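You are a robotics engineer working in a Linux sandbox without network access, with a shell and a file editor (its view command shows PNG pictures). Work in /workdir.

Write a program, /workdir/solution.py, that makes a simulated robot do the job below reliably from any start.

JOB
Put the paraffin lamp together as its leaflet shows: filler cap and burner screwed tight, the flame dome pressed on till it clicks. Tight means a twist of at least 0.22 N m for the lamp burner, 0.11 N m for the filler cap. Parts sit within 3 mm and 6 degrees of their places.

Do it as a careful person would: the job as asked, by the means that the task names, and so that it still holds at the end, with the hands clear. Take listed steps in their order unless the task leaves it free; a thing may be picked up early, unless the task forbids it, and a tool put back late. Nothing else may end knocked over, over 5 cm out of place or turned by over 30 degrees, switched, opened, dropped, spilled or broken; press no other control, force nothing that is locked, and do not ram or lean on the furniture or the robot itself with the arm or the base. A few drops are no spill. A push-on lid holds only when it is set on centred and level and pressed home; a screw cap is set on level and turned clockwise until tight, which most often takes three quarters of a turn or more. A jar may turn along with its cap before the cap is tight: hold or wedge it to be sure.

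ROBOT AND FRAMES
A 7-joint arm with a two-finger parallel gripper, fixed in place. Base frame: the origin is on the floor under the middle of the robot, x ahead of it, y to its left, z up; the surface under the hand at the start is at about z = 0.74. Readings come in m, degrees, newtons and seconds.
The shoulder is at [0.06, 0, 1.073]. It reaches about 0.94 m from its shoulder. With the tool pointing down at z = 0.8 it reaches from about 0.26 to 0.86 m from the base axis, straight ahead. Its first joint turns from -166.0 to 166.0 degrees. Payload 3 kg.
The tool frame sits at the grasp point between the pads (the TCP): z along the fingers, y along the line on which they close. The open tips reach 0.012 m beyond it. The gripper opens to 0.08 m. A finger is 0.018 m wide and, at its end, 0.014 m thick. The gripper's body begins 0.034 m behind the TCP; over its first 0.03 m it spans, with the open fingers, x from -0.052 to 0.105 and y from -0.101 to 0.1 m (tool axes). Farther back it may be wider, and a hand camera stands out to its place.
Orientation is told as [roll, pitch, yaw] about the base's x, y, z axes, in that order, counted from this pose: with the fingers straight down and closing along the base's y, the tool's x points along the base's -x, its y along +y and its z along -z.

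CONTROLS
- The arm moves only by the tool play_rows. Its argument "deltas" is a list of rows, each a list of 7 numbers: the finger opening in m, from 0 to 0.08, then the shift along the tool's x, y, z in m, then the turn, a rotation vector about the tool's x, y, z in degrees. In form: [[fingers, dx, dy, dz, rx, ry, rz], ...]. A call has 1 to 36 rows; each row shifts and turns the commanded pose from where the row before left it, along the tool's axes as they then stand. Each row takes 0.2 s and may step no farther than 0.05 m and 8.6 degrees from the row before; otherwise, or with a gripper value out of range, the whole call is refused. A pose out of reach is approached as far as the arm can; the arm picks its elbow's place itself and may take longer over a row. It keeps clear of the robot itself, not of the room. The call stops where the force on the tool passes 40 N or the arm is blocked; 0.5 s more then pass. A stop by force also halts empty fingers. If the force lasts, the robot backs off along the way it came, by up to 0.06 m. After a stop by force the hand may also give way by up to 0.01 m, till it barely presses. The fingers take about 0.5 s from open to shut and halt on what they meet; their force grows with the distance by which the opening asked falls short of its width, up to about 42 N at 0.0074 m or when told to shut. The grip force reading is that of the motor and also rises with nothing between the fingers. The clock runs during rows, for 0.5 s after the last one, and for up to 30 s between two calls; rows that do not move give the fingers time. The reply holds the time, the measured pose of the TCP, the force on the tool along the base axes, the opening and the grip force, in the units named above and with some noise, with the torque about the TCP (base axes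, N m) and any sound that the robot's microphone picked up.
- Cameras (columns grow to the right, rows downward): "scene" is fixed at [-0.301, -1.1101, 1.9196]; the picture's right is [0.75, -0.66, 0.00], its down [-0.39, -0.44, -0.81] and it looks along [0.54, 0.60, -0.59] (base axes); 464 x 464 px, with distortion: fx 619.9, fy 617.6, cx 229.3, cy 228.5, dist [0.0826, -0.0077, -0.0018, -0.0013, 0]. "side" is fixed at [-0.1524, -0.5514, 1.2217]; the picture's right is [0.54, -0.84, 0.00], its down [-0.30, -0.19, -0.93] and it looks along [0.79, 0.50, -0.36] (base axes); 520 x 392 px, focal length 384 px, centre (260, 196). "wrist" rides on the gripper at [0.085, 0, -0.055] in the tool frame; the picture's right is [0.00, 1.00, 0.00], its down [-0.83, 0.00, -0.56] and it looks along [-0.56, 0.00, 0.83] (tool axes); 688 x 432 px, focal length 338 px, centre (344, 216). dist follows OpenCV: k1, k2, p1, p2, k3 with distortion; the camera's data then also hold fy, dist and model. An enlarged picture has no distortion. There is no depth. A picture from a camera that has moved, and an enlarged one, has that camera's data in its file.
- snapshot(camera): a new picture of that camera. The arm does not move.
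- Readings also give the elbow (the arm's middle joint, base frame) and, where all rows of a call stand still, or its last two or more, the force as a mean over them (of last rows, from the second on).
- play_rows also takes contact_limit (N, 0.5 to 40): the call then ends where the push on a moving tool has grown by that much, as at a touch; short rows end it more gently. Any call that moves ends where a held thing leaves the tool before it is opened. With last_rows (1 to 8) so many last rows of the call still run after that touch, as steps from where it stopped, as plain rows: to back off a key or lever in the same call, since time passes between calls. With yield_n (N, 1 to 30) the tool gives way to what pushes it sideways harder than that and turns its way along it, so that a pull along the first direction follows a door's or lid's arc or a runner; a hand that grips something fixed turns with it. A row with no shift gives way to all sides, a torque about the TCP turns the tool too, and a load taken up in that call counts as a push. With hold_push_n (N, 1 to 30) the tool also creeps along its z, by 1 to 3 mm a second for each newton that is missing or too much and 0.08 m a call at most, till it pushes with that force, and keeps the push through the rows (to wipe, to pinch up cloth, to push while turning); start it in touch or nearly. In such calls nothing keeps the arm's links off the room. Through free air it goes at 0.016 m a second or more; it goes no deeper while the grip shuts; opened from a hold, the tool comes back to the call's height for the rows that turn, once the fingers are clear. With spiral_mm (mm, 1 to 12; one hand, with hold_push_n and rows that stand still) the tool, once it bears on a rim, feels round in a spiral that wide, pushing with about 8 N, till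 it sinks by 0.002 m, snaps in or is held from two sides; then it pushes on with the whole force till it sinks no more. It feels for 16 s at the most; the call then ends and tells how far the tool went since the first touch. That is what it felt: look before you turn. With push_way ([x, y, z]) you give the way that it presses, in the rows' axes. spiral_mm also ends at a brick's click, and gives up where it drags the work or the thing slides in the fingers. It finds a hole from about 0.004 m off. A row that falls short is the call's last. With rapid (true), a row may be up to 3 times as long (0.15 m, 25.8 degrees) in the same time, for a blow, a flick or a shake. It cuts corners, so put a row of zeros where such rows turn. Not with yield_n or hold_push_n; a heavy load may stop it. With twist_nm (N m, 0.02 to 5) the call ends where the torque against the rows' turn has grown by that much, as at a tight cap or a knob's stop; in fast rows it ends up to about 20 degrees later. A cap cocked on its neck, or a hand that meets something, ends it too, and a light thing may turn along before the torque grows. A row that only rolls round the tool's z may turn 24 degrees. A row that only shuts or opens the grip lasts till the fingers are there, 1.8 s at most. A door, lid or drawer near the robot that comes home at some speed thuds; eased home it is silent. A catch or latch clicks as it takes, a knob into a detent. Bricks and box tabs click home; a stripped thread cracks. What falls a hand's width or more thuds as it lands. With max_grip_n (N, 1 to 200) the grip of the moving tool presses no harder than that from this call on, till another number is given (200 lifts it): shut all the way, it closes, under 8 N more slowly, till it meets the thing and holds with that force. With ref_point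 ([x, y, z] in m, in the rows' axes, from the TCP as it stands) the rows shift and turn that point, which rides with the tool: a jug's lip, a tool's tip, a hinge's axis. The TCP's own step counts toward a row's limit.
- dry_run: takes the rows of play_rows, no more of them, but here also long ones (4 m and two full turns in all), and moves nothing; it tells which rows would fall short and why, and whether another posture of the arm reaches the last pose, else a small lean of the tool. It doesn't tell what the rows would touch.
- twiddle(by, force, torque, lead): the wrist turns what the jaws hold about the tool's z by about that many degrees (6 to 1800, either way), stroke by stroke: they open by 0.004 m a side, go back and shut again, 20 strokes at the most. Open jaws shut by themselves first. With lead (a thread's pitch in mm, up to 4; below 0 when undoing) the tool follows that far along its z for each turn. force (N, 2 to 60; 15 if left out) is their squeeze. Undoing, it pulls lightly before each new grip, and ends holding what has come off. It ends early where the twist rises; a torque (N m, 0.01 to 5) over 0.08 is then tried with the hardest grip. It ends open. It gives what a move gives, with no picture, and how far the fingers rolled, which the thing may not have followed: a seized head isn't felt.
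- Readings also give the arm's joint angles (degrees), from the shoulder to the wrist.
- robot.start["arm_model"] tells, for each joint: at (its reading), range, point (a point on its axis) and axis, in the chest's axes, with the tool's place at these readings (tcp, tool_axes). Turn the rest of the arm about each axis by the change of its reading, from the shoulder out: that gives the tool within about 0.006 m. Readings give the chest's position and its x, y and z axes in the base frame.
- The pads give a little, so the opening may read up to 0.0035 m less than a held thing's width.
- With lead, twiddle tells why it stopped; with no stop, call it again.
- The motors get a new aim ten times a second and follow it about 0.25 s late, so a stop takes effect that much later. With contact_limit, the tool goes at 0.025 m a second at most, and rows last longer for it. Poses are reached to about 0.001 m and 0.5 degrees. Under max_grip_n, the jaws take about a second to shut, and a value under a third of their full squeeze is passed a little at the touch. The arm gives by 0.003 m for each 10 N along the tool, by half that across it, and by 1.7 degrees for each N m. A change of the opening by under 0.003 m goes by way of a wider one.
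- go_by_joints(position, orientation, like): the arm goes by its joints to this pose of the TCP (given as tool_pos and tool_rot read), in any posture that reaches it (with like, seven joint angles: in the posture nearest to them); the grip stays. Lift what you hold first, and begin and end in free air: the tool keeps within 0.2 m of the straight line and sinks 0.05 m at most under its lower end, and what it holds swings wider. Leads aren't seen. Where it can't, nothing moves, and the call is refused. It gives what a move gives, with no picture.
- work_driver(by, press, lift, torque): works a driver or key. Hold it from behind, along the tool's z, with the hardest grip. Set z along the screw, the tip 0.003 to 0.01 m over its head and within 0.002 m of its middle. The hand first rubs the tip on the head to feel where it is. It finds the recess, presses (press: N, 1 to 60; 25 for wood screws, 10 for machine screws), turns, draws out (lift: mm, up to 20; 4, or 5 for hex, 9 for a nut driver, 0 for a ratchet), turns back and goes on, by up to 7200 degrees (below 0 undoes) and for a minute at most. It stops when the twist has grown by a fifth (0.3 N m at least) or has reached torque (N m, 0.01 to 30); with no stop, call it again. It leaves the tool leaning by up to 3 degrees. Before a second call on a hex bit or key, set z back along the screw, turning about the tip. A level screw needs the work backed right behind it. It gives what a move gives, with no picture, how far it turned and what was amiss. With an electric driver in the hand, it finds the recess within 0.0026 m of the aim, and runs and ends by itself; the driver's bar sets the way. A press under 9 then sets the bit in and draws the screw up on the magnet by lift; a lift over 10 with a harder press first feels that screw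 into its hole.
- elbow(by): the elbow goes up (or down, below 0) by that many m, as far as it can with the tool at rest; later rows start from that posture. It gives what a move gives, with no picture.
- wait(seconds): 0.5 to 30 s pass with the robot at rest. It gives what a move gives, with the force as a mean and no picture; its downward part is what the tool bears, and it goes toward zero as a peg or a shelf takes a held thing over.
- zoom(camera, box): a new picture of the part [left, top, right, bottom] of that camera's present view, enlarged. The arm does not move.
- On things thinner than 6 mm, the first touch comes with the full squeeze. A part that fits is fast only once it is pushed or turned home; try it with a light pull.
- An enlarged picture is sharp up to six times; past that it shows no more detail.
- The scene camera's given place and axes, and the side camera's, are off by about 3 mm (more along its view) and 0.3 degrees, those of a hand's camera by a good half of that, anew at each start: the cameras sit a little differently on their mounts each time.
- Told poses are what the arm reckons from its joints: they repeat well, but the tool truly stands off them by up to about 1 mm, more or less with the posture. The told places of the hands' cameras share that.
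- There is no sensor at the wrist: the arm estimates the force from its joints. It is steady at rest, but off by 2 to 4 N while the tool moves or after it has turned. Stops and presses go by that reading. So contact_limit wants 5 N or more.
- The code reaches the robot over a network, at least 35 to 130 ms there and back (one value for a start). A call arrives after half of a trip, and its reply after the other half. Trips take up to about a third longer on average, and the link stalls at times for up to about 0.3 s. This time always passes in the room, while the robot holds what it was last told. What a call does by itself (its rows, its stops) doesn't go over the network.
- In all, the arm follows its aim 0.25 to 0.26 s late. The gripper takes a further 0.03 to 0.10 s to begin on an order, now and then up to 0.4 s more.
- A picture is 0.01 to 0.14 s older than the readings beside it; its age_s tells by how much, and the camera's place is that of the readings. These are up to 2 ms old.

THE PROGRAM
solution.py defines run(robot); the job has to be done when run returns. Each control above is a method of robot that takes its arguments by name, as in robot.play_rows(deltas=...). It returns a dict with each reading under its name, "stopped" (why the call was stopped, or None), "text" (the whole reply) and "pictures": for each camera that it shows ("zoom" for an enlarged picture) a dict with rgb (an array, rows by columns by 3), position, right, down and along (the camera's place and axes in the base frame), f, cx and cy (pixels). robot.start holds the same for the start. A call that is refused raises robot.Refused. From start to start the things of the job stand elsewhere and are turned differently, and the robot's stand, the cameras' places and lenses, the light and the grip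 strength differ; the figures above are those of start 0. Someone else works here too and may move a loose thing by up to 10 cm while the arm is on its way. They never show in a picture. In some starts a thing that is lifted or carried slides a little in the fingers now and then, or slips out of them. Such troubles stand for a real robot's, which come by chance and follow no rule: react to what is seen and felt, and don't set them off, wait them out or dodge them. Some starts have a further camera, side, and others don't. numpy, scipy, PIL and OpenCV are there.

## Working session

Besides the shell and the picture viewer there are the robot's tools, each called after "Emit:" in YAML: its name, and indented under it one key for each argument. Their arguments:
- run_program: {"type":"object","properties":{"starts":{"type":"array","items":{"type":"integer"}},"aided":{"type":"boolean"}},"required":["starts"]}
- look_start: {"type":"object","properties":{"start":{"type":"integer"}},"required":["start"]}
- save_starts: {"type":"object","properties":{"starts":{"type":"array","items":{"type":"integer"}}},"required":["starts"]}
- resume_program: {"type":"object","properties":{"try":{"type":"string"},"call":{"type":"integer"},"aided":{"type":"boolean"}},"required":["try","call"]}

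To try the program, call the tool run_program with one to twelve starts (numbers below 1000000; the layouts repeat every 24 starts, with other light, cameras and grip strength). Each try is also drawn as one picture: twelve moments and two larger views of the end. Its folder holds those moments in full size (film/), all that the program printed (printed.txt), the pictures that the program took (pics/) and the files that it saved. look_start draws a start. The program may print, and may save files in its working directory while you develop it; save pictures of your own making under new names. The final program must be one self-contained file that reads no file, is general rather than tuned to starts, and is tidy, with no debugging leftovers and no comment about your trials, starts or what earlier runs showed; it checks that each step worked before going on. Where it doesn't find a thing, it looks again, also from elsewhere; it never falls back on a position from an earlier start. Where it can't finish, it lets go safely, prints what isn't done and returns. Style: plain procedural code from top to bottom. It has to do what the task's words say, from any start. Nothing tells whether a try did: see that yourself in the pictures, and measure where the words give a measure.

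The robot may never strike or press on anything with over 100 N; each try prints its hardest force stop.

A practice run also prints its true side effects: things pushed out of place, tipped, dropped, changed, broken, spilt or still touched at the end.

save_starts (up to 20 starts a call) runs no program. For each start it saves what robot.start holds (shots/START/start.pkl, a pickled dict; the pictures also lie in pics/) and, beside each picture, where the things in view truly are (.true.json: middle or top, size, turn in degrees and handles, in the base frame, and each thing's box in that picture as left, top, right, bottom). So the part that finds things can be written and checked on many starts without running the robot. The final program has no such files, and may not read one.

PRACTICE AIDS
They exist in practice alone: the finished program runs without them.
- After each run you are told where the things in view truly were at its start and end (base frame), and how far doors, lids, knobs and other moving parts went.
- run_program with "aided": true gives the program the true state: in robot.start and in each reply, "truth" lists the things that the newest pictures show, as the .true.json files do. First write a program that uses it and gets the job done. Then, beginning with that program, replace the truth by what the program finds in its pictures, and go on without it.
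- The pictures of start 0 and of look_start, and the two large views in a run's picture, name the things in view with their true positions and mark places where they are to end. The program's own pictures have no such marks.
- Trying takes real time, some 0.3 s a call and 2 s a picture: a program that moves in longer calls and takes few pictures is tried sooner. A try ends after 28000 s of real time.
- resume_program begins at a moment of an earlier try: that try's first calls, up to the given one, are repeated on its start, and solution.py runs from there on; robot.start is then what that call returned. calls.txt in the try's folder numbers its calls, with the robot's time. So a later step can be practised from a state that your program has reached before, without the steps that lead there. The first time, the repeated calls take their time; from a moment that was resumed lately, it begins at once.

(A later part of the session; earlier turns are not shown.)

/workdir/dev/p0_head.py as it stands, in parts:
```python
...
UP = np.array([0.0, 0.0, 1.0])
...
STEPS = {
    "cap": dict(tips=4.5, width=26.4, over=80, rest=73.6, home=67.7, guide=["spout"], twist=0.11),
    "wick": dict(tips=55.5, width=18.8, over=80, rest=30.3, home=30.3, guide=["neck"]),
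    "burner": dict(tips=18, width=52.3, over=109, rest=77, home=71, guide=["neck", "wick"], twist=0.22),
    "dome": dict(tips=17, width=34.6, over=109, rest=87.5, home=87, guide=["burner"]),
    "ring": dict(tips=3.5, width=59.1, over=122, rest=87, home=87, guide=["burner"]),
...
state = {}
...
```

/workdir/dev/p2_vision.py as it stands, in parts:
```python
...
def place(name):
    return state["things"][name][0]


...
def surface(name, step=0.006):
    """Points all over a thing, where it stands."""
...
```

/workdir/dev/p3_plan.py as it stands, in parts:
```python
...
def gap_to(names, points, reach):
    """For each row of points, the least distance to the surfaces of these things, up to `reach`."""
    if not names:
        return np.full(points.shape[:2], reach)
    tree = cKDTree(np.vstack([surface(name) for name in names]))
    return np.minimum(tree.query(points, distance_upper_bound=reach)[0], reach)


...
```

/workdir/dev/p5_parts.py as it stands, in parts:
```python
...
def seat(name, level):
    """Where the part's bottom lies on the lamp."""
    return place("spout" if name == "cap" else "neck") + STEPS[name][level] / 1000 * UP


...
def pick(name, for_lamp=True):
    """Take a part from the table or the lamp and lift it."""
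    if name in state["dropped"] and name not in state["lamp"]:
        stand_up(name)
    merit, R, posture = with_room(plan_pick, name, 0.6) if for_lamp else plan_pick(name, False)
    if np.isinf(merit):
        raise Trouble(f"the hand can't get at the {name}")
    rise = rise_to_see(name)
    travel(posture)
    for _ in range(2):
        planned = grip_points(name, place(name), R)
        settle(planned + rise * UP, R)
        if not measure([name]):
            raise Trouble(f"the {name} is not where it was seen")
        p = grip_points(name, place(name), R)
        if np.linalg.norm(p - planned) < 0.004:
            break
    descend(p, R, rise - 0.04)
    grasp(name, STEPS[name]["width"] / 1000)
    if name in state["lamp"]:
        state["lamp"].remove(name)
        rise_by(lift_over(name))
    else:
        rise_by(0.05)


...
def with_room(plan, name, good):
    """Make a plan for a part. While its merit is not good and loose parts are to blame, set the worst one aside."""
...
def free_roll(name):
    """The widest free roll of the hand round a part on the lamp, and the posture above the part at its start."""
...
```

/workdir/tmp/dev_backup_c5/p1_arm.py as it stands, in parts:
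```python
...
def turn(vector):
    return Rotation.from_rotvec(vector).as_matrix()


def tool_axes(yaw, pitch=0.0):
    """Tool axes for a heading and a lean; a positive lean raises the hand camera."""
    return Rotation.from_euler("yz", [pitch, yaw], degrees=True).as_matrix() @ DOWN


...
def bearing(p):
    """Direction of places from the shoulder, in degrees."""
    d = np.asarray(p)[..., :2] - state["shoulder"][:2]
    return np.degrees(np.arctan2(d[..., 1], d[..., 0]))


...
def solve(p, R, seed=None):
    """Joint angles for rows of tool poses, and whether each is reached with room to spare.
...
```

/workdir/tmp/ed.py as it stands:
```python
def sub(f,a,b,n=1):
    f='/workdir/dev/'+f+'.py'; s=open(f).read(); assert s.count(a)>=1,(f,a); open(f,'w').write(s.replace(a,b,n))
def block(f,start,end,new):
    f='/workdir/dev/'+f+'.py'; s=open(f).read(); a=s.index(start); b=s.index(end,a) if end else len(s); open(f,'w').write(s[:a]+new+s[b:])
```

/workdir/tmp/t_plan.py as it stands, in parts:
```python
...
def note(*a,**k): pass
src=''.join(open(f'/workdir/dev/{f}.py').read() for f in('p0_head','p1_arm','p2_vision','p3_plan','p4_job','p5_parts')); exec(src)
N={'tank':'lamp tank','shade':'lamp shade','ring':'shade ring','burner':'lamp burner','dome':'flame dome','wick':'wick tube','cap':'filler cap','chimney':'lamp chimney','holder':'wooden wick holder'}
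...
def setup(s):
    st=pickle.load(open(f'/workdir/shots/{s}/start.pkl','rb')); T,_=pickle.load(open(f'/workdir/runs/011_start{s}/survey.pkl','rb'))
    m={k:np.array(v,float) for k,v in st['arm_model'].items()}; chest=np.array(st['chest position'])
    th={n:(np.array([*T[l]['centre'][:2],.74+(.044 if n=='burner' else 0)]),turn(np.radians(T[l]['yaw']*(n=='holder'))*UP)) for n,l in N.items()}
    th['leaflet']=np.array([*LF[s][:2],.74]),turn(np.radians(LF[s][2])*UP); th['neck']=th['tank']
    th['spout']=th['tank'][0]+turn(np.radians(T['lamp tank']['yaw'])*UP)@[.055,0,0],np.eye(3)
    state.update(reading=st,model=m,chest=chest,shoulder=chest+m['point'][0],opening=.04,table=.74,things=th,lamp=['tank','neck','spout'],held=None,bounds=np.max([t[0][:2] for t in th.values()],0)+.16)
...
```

```bash
cd /workdir/tmp; python3 - <<'E'
from ed import *
sub('p0_head','"burner": dict(tips=18,','"burner": dict(tips=20,')
sub('p5_parts','with_room(plan_pick, name, 0.6)','with_room(plan_pick, name, 0.3)')
E
cat > t_reach.py <<'E'
from t_plan import *
def open_round(name,width=None): state['opening']=STEPS[name]['width']/1000+.016
import t_plan; t_plan.open_round=open_round
setup(0)
for r in np.arange(.83,.9,.01): print(round(r,2),[bool(solve([r,0,z],tool_axes(180))[1][0]) for z in(.825,.85,.89,.93)],end='; ')
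print()
for s in range(12):
    setup(s); out=[]
    for n in STEPS: del state['things'][n]
    for yaw in range(0,360,45):
        state['things']['spout']=place('tank')+turn(np.radians(yaw+bearing(place('tank')))*UP)@[.055,0,0],np.eye(3)
        state['things']['cap']=seat('cap','rest'),np.eye(3); state['lamp']=['tank','neck','spout','cap']
        out.append(int(free_roll('cap')[0]))
    print(s,np.hypot(*place('tank')[:2]).round(3),state['shoulder'].round(3),out)
E
python3 t_reach.py
```

```text
0.83 [True, True, True, True]; 0.84 [True, True, True, True]; 0.85 [True, True, True, True]; 0.86 [True, True, True, True]; 0.87 [False, False, False, False]; 0.88 [False, False, False, False]; 0.89 [False, False, False, False]; 0.9 [False, False, False, False]; 
0 0.84 [0.06  0.    1.073] [0, 0, 240, 240, 240, 240, 240, 0]
1 0.677 [ 0.06  -0.     1.073] [240, 240, 240, 240, 240, 240, 240, 240]
2 0.666 [0.06  0.    1.073] [240, 240, 240, 240, 240, 240, 240, 240]
3 0.632 [0.06  0.    1.073] [240, 240, 240, 240, 240, 240, 240, 240]
4 0.779 [0.06  0.    1.073] [240, 240, 240, 240, 240, 240, 240, 240]
5 0.674 [0.06  0.    1.073] [240, 240, 240, 240, 240, 240, 240, 240]
6 0.622 [0.06  0.    1.073] [240, 240, 240, 240, 240, 240, 240, 240]
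7 0.541 [ 0.06  -0.     1.073] [240, 240, 240, 240, 240, 240, 240, 240]
8 0.572 [ 0.06  -0.     1.073] [240, 240, 240, 240, 240, 240, 240, 240]
9 0.783 [0.06  0.    1.073] [240, 240, 240, 240, 240, 240, 240, 240]
10 0.693 [0.06  0.    1.073] [240, 240, 240, 240, 240, 240, 240, 240]
11 0.778 [0.06  0.    1.073] [240, 240, 240, 240, 240, 240, 240, 240]
```

```bash
cd /workdir/tmp; cat > t_gaps.py <<'E'
from t_plan import *
for s in range(12):
    setup(s); o=[]
    for n in STEPS:
        pts=surface(n)[None]
        g=[gap_to([k],pts,.3).min()*1000 for k in('leaflet','holder','tank')]
        o.append('%s r%.2f L%3.0f H%3.0f T%3.0f'%(n[:3],np.hypot(*place(n)[:2]),*g))
    print(s,'|'.join(x for x in o if x[:3] not in('bur',)))
E
python3 t_gaps.py
```

```text
0 cap r0.82 L126 H156 T300|wic r0.72 L172 H137 T239|dom r0.68 L204 H148 T184|rin r0.56 L299 H 92 T171|chi r0.92 L 38 H300 T108|sha r0.67 L300 H300 T191
1 cap r0.80 L125 H258 T 81|wic r0.82 L113 H121 T 75|dom r0.85 L 41 H211 T 76|rin r0.65 L237 H224 T 37|chi r0.85 L114 H 71 T148|sha r0.73 L300 H300 T245
2 cap r0.71 L135 H 79 T145|wic r0.67 L158 H 65 T 72|dom r0.41 L300 H162 T300|rin r0.60 L280 H272 T 55|chi r0.46 L300 H127 T104|sha r0.82 L300 H300 T300
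3 cap r0.81 L 69 H150 T178|wic r0.74 L 81 H176 T 74|dom r0.80 L182 H300 T 98|rin r0.57 L300 H300 T105|chi r0.73 L274 H300 T 98|sha r0.76 L300 H300 T300
4 cap r0.83 L167 H145 T131|wic r0.91 L 76 H230 T121|dom r0.84 L149 H300 T113|rin r0.51 L300 H128 T148|chi r0.70 L182 H189 T 39|sha r0.80 L300 H300 T240
5 cap r0.61 L240 H 70 T 50|wic r0.63 L281 H 62 T213|dom r0.54 L300 H109 T 98|rin r0.49 L300 H291 T 96|chi r0.71 L169 H300 T 52|sha r0.83 L276 H300 T233
6 cap r0.61 L300 H 67 T 71|wic r0.84 L184 H 32 T270|dom r0.92 L 37 H242 T201|rin r0.62 L300 H300 T119|chi r0.89 L 65 H277 T164|sha r0.80 L215 H300 T137
7 cap r0.49 L300 H265 T124|wic r0.72 L300 H152 T300|dom r0.91 L 42 H 70 T300|rin r0.75 L 96 H102 T 75|chi r0.78 L211 H300 T192|sha r0.66 L300 H300 T121
8 cap r0.72 L 73 H233 T 65|wic r0.64 L162 H108 T300|dom r0.54 L300 H235 T 52|rin r0.80 L135 H300 T101|chi r0.65 L295 H289 T 77|sha r0.79 L300 H300 T273
9 cap r0.86 L138 H300 T108|wic r0.93 L173 H 89 T223|dom r0.64 L283 H 96 T 49|rin r0.49 L300 H216 T164|chi r0.79 L194 H300 T109|sha r0.85 L280 H300 T233
10 cap r0.92 L 30 H172 T227|wic r0.81 L167 H 40 T206|dom r0.53 L300 H185 T 63|rin r0.58 L300 H300 T111|chi r0.90 L168 H300 T186|sha r0.68 L300 H300 T300
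11 cap r0.78 L189 H144 T 54|wic r0.70 L268 H 99 T 89|dom r0.91 L 56 H188 T123|rin r0.54 L300 H185 T107|chi r0.76 L300 H300 T101|sha r0.84 L300 H300 T200
```

```bash
cd /workdir; ls; wc -l dev/*.py; cat dev/build.sh
```

```text
dev
mont.py
pics
runs
shots
solution.py
start0
tmp
    54 dev/ba.py
    69 dev/ba2.py
    60 dev/dev_only.py
    11 dev/e1.py
    30 dev/e2.py
    22 dev/e3.py
    46 dev/e4.py
    29 dev/e5.py
     9 dev/e6.py
    26 dev/exp_base.py
    19 dev/exp_help.py
    53 dev/lib0.py
    41 dev/m1.py
     6 dev/mkstate.py
   100 dev/p0_head.py
   124 dev/p1_arm.py
   361 dev/p2_vision.py
   116 dev/p3_plan.py
   134 dev/p4_job.py
   609 dev/p5_parts.py
    59 dev/rev.py
    13 dev/util.py
    32 dev/x.py
    17 dev/x1.py
    12 dev/x_lib.py
     3 dev/x_state.py
    33 dev/x_tip.py
  2088 total
#!/bin/bash
# build.sh dev|final
cd /workdir/dev
if [ "$1" = final ]; then cat p0_head.py p1_arm.py p2_vision.py p3_plan.py p4_job.py p5_parts.py | grep -v '# DEV$' > ../solution.py
else cat p0_head.py p1_arm.py p2_vision.py p3_plan.py p4_job.py p5_parts.py dev_only.py $2 > ../solution.py; fi
python3 -c "import ast;ast.parse(open('/workdir/solution.py').read())" && wc -l ../solution.py
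```

```bash
cd /workdir; cat dev/p0_head.py dev/p1_arm.py dev/p3_plan.py
```

```text
import cv2
import numpy as np
from scipy.spatial import cKDTree
from scipy.spatial.transform import Rotation

TABLE = 0.74
UP = np.array([0.0, 0.0, 1.0])
DOWN = np.diag([-1.0, 1.0, -1.0])

# Profiles of the round things: (radius, height) in mm, up the outside and down the inside.
PROFILES = {
    "tank": [(77.5, 0), (77.5, 5), (66, 14), (68.5, 18), (73.8, 27), (75.8, 45), (73, 62), (68.5, 66), (0, 66)],
    "neck": [(16.5, 66), (16.5, 78.7), (15.5, 80), (13.6, 80), (12.3, 78.5), (12.3, 66)],
    "spout": [(7.9, 66), (7.9, 75.8), (6.6, 77), (6.2, 77), (0, 77)],
    "cap": [(9.5, 10), (9.5, 0), (13.2, 0), (13.2, 15.2), (11.7, 16.7), (0, 16.7)],
    "wick": [(0, 0), (8, 0), (8, 39), (10.3, 39), (10.3, 50), (15.4, 50), (15.4, 51.3), (14.5, 52.2), (9.4, 52.2),
             (9.4, 74.8), (8.4, 75.9), (7.5, 75.9), (7.5, 78), (6.8, 78.8), (0, 78.8)],
    "burner": [(17, 0), (20.5, 0), (20.5, 11.5), (29.5, 11.5), (29.5, 15.5), (26.2, 16.2), (26.1, 30.2), (25.4, 31),
               (24.4, 31), (23.2, 29.6), (23.2, 16.1), (10.3, 15.9), (10.4, 12)],
    "dome": [(15, 0), (17.3, 0), (17.3, 24.8), (14.8, 31.1), (10.4, 35), (7.3, 35), (7.3, 26)],
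    "ring": [(57.35, 0), (57.35, 12.2), (54.6, 12), (54.6, 2.1), (48.6, 2), (48.5, 0)],
    "hub": [(29.6, 0), (29.5, 10.7), (27.3, 10.4), (27.2, 0)],
    "chimney": [(20, 0), (22.5, 0), (22.4, 17), (26.1, 33.2), (26.2, 42.2), (19.2, 67.8), (17.9, 79), (17.9, 135),
                (15, 135)],
    "shade": [(50.3, 0), (53.3, 0), (53.3, 13.3), (52.5, 26), (48.2, 41.8), (36, 59.9), (25.2, 68), (25.2, 84),
              (22.1, 84), (22.2, 68)],
}
PROFILES = {name: np.array(profile) / 1000 for name, profile in PROFILES.items()}
PIECES = {"tank": ["tank", "neck"], "ring": ["ring", "hub"]}

# How a loose thing shows: its colour and bands of (height, inner, outer radius), in mm.
LOOKS = {
    "tank": ("green", [(20, 20, 66), (45, 20, 73), (65, 20, 68)]),
    "shade": ("white", [(10, 20, 51), (40, 25, 47), (60, 25, 35)]),
    "ring": ("brass", [(6, 50, 57), (6, 26, 30)]),
    "burner": ("brass", [(14, 12, 28), (29, 12, 25)]),
    "dome": ("copper", [(5, 0, 16), (22, 0, 16)]),
    "wick": ("brass", [(43, 0, 9), (51, 0, 14), (65, 0, 8)]),
    "cap": ("brass", [(3, 0, 12), (15, 0, 12)]),
    "chimney": ("glass", [(10, 0, 20), (40, 0, 24), (85, 0, 16), (125, 0, 16)]),
}

# How a dropped part may come to rest, besides upright on the table: height of its support in mm, tilt in degrees.
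IN_HOLDER = (44, 0)
RESTS = {
    "cap": [(0, 90), (0, 180)],
    "wick": [(0, 81.6), (0, 106.5)],
    "burner": [IN_HOLDER, (55, 0), (0, 103), (0, 180)],
    "dome": [(0, 90), (0, 180)],
    "ring": [],
    "chimney": [(0, 95)],
    "shade": [(0, 106), (0, 118.5)],
}

# The leaflet and the burner's holder: half length and cross-section (depth, height), in m.
PRISMS = {
    "leaflet": (0.21, [(-0.097, 0), (0.097, 0), (0.045, 0.265)]),
    "holder": (0.085, [(-0.035, 0), (0.035, 0), (0.035, 0.055), (-0.035, 0.055)]),
}

# The parts in the leaflet's order, in mm. tips: the fingertips' height over the part's bottom; width: where it is
# gripped; over: the height that it has to pass over; rest, home: its bottom's height when set on and when fast.
STEPS = {
    "cap": dict(tips=4.5, width=26.4, over=80, rest=73.6, home=67.7, guide=["spout"], twist=0.11),
    "wick": dict(tips=55.5, width=18.8, over=80, rest=30.3, home=30.3, guide=["neck"]),
    "burner": dict(tips=20, width=52.3, over=109, rest=77, home=71, guide=["neck", "wick"], twist=0.22),
    "dome": dict(tips=17, width=34.6, over=109, rest=87.5, home=87, guide=["burner"]),
    "ring": dict(tips=3.5, width=59.1, over=122, rest=87, home=87, guide=["burner"]),
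    "chimney": dict(tips=113, width=35.8, over=122, rest=87, home=87, guide=["burner", "ring"]),
    "shade": dict(tips=68.5, width=50.4, over=222, rest=89, home=89, guide=["burner", "ring", "chimney"]),
}

# Where a fallen part can be gripped: height along it and width there in mm, and how far askew in degrees.
# From the first place it can be stood up.
SIDES = {"cap": [(9, 26.4, 30)], "wick": [(68, 18.8, 15), (20, 16, 45)], "burner": [(24, 56, 15)],
         "dome": [(16, 34.6, 30)], "chimney": [(97, 35.8, 30), (120, 35.8, 15), (38, 52.4, 15)], "shade": [(79, 50.4, 0)]}

# Boxes round the hand's body and its camera: from and to along the tool's x, y and z, in m.
HAND = [(-0.022, 0.022, -0.102, 0.102, -0.07, -0.035), (-0.031, 0.031, -0.104, 0.102, -0.11, -0.07),
        (-0.036, 0.036, -0.1, 0.092, -0.15, -0.11), (-0.053, -0.03, -0.035, 0.035, -0.08, -0.04),
        (0.03, 0.112, -0.015, 0.015, -0.1, -0.044)]

# Views over the table: distance from the shoulder, height, bearing, heading against the bearing, lean.
SURVEY = [(0.38, 1.15, 25, 0, -5), (0.38, 1.15, -8, 0, -5), (0.38, 1.15, -40, 0, -5), (0.48, 1.16, -35, 0, 25),
          (0.48, 1.16, 15, 0, 25), (0.62, 1.13, 20, 180, 40), (0.62, 1.13, -8, 180, 40), (0.62, 1.13, -35, 180, 40)]

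# Views of the tank's neck for checking the hand camera: its place in the tool frame, lean, heading.
CHECK_VIEWS = [((0.01, 0, 0.05), 30, 180), ((0, 0.1, 0.06), 0, 180), ((0, -0.1, 0.06), 0, 90), ((-0.02, 0, 0.13), 0, 90),
               ((0.01, 0, 0.05), 0, 0), ((0, 0.1, 0.06), 0, 0), ((0, -0.1, 0.06), 0, -90), ((0.06, 0, 0.08), 0, -90)]

GRIP = 28
LEAD = 0.002
LEVEL = 0.005 * np.eye(6)[:2]
SPIN = np.vstack([LEVEL, 0.05 * np.eye(6)[5]])

state = {}


class Trouble(Exception):
    """A step did not work out."""


# ---------------------------------------------------------------- arm geometry

def turn(vector):
    return Rotation.from_rotvec(vector).as_matrix()


def tool_axes(yaw, pitch=0.0):
    """Tool axes for a heading and a lean; a positive lean raises the hand camera."""
    return Rotation.from_euler("yz", [pitch, yaw], degrees=True).as_matrix() @ DOWN


def chain(angles):
    """Joint places, joint axes, TCP and tool axes for each row of joint angles."""
    model = state["model"]
    change = np.radians(np.atleast_2d(angles) - model["at"])
    R = np.tile(np.eye(3), (len(change), 1, 1))
    shift = np.tile(state["chest"], (len(change), 1))
    places, axes = [], []
    for j in range(7):
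        places.append(R @ model["point"][j] + shift)
        axes.append(R @ model["axis"][j])
        step = turn(axes[j] * change[:, j:j + 1])
        shift = np.einsum("nij,nj->ni", step, shift - places[j]) + places[j]
        R = step @ R
    return np.stack(places, 1), np.stack(axes, 1), R @ model["tcp"] + shift, R @ model["tool_axes"].T


def bearing(p):
    """Direction of places from the shoulder, in degrees."""
    d = np.asarray(p)[..., :2] - state["shoulder"][:2]
    return np.degrees(np.arctan2(d[..., 1], d[..., 0]))


def limits():
    """The joints' working ranges: off their ends, with the arm ahead and the elbow bent."""
    low, high = state["model"]["range"].T
    return np.maximum(low + 6, [-100, -90, -90, 38, -150, -30, -360]), high - 6


def solve(p, R, seed=None):
    """Joint angles for rows of tool poses, and whether each is reached with room to spare.

    Without a seed the arm is kept upright; with one it stays near that posture."""
    p, R = np.reshape(p, (-1, 3)), np.reshape(R, (-1, 3, 3))
    low, high = limits()
    if seed is None:
        seed = np.tile([0.0, 10, 0, 110, 0, 55, 0], (len(p), 1))
        seed[:, 0] = bearing(p)
        yaw = np.degrees(np.arctan2(-R[:, 0, 1], R[:, 1, 1]))
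        seed[:, 6] = (seed[:, 0] - yaw + 225) % 360 - 225
    q = np.clip(np.broadcast_to(seed, (len(p), 7)), low, high)
    home = q.copy()
    for step in range(45):
        places, axes, tcp, now = chain(q)
        miss = np.hstack([p - tcp, 0.3 * Rotation.from_matrix(R @ now.transpose(0, 2, 1)).as_rotvec()])
        J = np.concatenate([np.cross(axes, tcp[:, None] - places), 0.3 * axes], 2)
        inverse = J @ np.linalg.inv(J.transpose(0, 2, 1) @ J + 1e-4 * np.eye(6))
        wish = 0.15 * (home - q) * [0, 0, 1, 0, 0.3, 0, 0]
        wish += np.maximum(low + 10 - q, 0) - np.maximum(q - high + 10, 0)
        wish = np.radians(wish) * (step < 35)
        change = wish + np.einsum("nij,nj->ni", inverse, miss - np.einsum("nji,nj->ni", J, wish))
        change *= np.minimum(1, 0.3 / (np.abs(change).max(1, keepdims=True) + 1e-9))
        q = np.clip(q + np.degrees(change), low, high)
    return q, np.linalg.norm(miss, axis=1) < 5e-4


# ---------------------------------------------------------------- moving

def call(name, **arguments):
    try:
        reply = getattr(state["robot"], name)(**arguments)
    except state["robot"].Refused as refusal:
        raise Trouble(f"{name} was refused: {refusal}")
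    if "tool_pos" in reply:
        state["reading"] = reply
    state["sounds"] += str(reply.get("heard", ""))
    return reply


def tool():
    reading = state["reading"]
    return np.array(reading["tool_pos"]), Rotation.from_euler("xyz", reading["tool_rot"], degrees=True).as_matrix() @ DOWN


def joints():
    return np.array(state["reading"]["joint angles"], float)


def glide(p, R=None, step=0.02, **options):
    """Move the tool along a straight line, in rows of at most `step`; tells why it stopped, if it did."""
    start, now = tool()
    swing = np.zeros(3) if R is None else Rotation.from_matrix(now.T @ R).as_rotvec()
    count = int(max(1, np.ceil(np.linalg.norm(p - start) / step), np.ceil(np.degrees(np.linalg.norm(swing)) / 6)))
    rows = [[state["opening"], *((p - start) / count @ now @ turn(swing * k / count)), *np.degrees(swing / count)]
            for k in range(count)]
    for first in range(0, count, 36):
        stopped = call("play_rows", deltas=np.array(rows[first:first + 36]).tolist(), **options)["stopped"]
        if stopped:
            return stopped
    return None


def settle(p, R):
    """Take out the small lag that is left after a move."""
    for _ in range(4):
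        at, now = tool()
        swing = Rotation.from_matrix(now.T @ R).as_rotvec()
        if np.linalg.norm(p - at) < 0.0003 and np.linalg.norm(swing[:2]) < 0.0035:
            return
        glide(at + 0.7 * (p - at), now @ turn(0.7 * swing))


def set_fingers(opening, **options):
    state["opening"] = opening
    return call("play_rows", deltas=[[opening, 0, 0, 0, 0, 0, 0]] * 2, **options)


def jump(q):
    """Go by the joints to the posture q."""
    _, _, p, R = chain(q)
    angles = Rotation.from_matrix(R[0] @ DOWN).as_euler("xyz", degrees=True)
    return call("go_by_joints", position=p[0].tolist(), orientation=angles.tolist(), like=q.tolist())


# ---------------------------------------------------------------- keeping clear

def box_faces(x0, x1, y0, y1, z0, z1):
    points = np.stack(np.meshgrid(line(x0, x1, 0.012), line(y0, y1, 0.012), line(z0, z1, 0.012)), -1).reshape(-1, 3)
    return points[((points == [x0, y0, z0]) | (points == [x1, y1, z1])).any(1)]


def gap_to(names, points, reach):
    """For each row of points, the least distance to the surfaces of these things, up to `reach`."""
    if not names:
        return np.full(points.shape[:2], reach)
    tree = cKDTree(np.vstack([surface(name) for name in names]))
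    return np.minimum(tree.query(points, distance_upper_bound=reach)[0], reach)


def clearance(angles, handled=()):
    """For each posture, the least gap between the arm, with what it holds, and the things on the table.

    The fingers may touch the things that are handled; the rest of the hand must only just miss those."""
    w = (state["reading"]["width"] if state["held"] else state["opening"]) / 2
    finger = np.vstack([box_faces(-0.009, 0.009, w, w + 0.015, -0.01, 0.012), box_faces(-0.01, 0.01, w, w + 0.03, -0.035, -0.015)])
    front = [finger, finger * [1, -1, 1]]
    if state["held"]:
        front.append((surface(state["held"], 0.012) - tool()[0]) @ tool()[1])
    places, axes, p, R = chain(angles)
    front = p[:, None] + np.vstack(front) @ R.transpose(0, 2, 1)
    body = p[:, None] + np.vstack([box_faces(*box) for box in HAND]) @ R.transpose(0, 2, 1)
    wrist, elbow = places[:, 5], places[:, 3]
    arm = [p - back * R[:, :, 2] for back in (0.15, 0.18, 0.21, 0.24)] + [wrist + side * axes[:, 5] for side in (-0.07, 0, 0.07)]
    arm = np.stack([*arm, *np.linspace(wrist, elbow, 10), *np.linspace(elbow, places[:, 1], 6)], 1)
    radius = np.where(np.arange(arm.shape[1]) < 4, 0.052, 0.066)
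    things = [name for name in state["things"] if name != state["held"]]
    gaps = [gap_to([name for name in things if name not in handled], np.hstack([front, body]), 0.05),
            gap_to(things, arm, 0.12) - radius, arm[..., 2] - radius - state["table"],
            np.where(gap_to([name for name in things if name in handled], body, 0.01) > 0.004, 1, 0),
            np.where(body[..., 2] > state["table"] + 0.006, 1, 0),
            (state["bounds"] - body[..., :2]).min(2), (state["bounds"] - arm[..., :2]).min(2) - radius]
    return np.hstack(gaps).min(1)


def upright_lean():
    """The lean of the hand at which the held part stands upright."""
    axis = state["grip"][1][:, 2]
    return np.degrees(np.arctan2(axis[0], -axis[2]))


def travel(goal):
    """Go to a posture by the joints, over raised and drawn-in postures where the direct way is not clear."""
    ends = np.array([joints(), goal])
    _, _, p, R = chain(ends)
    inward = (state["shoulder"] - p) * [1, 1, 0]
    stops = []
    for q, at, axes, way in zip(ends, p, R, inward):
        shifts = [up * UP + share * way for up in (0.06, 0.15, 0.27) for share in (0, 0.15, 0.35)]
        raised, ok = solve(at + shifts, [axes] * len(shifts), q)
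        stops.append([q, *raised[ok]])
    routes = [np.array([ends[0], a, b, ends[1]]) for a in stops[0] for b in stops[1]]
    routes.sort(key=lambda route: np.abs(np.diff(route, axis=0) * [1, 1, 1, 1, 0.5, 0.5, 0.1]).sum())
    at_ends = clearance(ends) - 0.003
    best, most = None, -np.inf
    for route in routes:
        path = np.vstack([line(a, b, 5) for a, b in zip(route, route[1:])])
        tcp, gaps = chain(path)[2], clearance(path)
        wanted = np.minimum(0.035, (at_ends + 0.1 * np.linalg.norm(tcp[:, None] - p, axis=2)).min(1))
        spare = (gaps - wanted).min()
        if spare > most and (gaps >= np.minimum(wanted, 0.008)).all() and tcp[:, 2].min() > p[:, 2].min() - 0.02:
            best, most = route, spare
        if most >= 0:
            break
    if best is None:
        raise Trouble("there is no clear way for the arm")
    note("travel", most, at_ends, [int(np.abs(a - b).max()) for a, b in zip(best, best[1:])])  # DEV
    for a, b in zip(best, best[1:]):
        for q in line(a, b, 100)[1:] if np.abs(a - b).max() > 0.01 else []:
            stopped = jump(q)["stopped"]
            follow_hand()
            if stopped:
                raise Trouble(f"the arm was stopped on its way: {stopped}")


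def follow_hand():
    """Keep the held part with the tool, and notice if it has gone."""
    name = state["held"]
    if name:
        p, R = tool()
        state["things"][name] = p + R @ state["grip"][0], R @ state["grip"][1]
        if abs(state["reading"]["width"] - state["width"]) > 0.005:
            state.update(held=None, lost=name)
            state["dropped"].add(name)
            raise Trouble(f"the {name} has slipped out of the fingers")


def approaches(points, axes, rise, handled):
    """Rate tool poses that are entered from above; gives their merit and the postures at the top."""
    high, ok = solve(points + rise * UP, axes)
    low, reached = solve(points, axes, high)
    ok &= reached & (np.abs(high - low).max(1) < 40)
    merit = np.full(len(points), -np.inf)
    if ok.any():
        gaps = np.min([clearance(q[ok], handled) for q in np.linspace(low, high, 4)], axis=0)
        least, most = limits()
        room = np.min([np.minimum(q - least, most - q).min(1) for q in (low[ok], high[ok])], axis=0)
        merit[ok] = np.where(gaps > 0.007, np.minimum(gaps / 0.03, 1) + 0.5 * np.minimum(room / 20, 1), -np.inf)
    return merit - np.abs(high - joints()).sum(1) / (1000 if state["held"] else 4000), high


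def face(spot, offset, lean, heading):
    """Bring a spot to a place in the tool's frame, as near to this heading as can be; tells whether it could."""
    swings = np.arange(-180, 180, 15)
    axes = np.array([tool_axes(bearing(spot) + heading + swing, lean) for swing in swings])
    merit, postures = approaches(spot - axes @ offset, axes, 0, ())
    if np.isfinite(merit.max()):
        travel(postures[np.argmax(merit - np.abs(swings) / 60)])
    return np.isfinite(merit.max())
```

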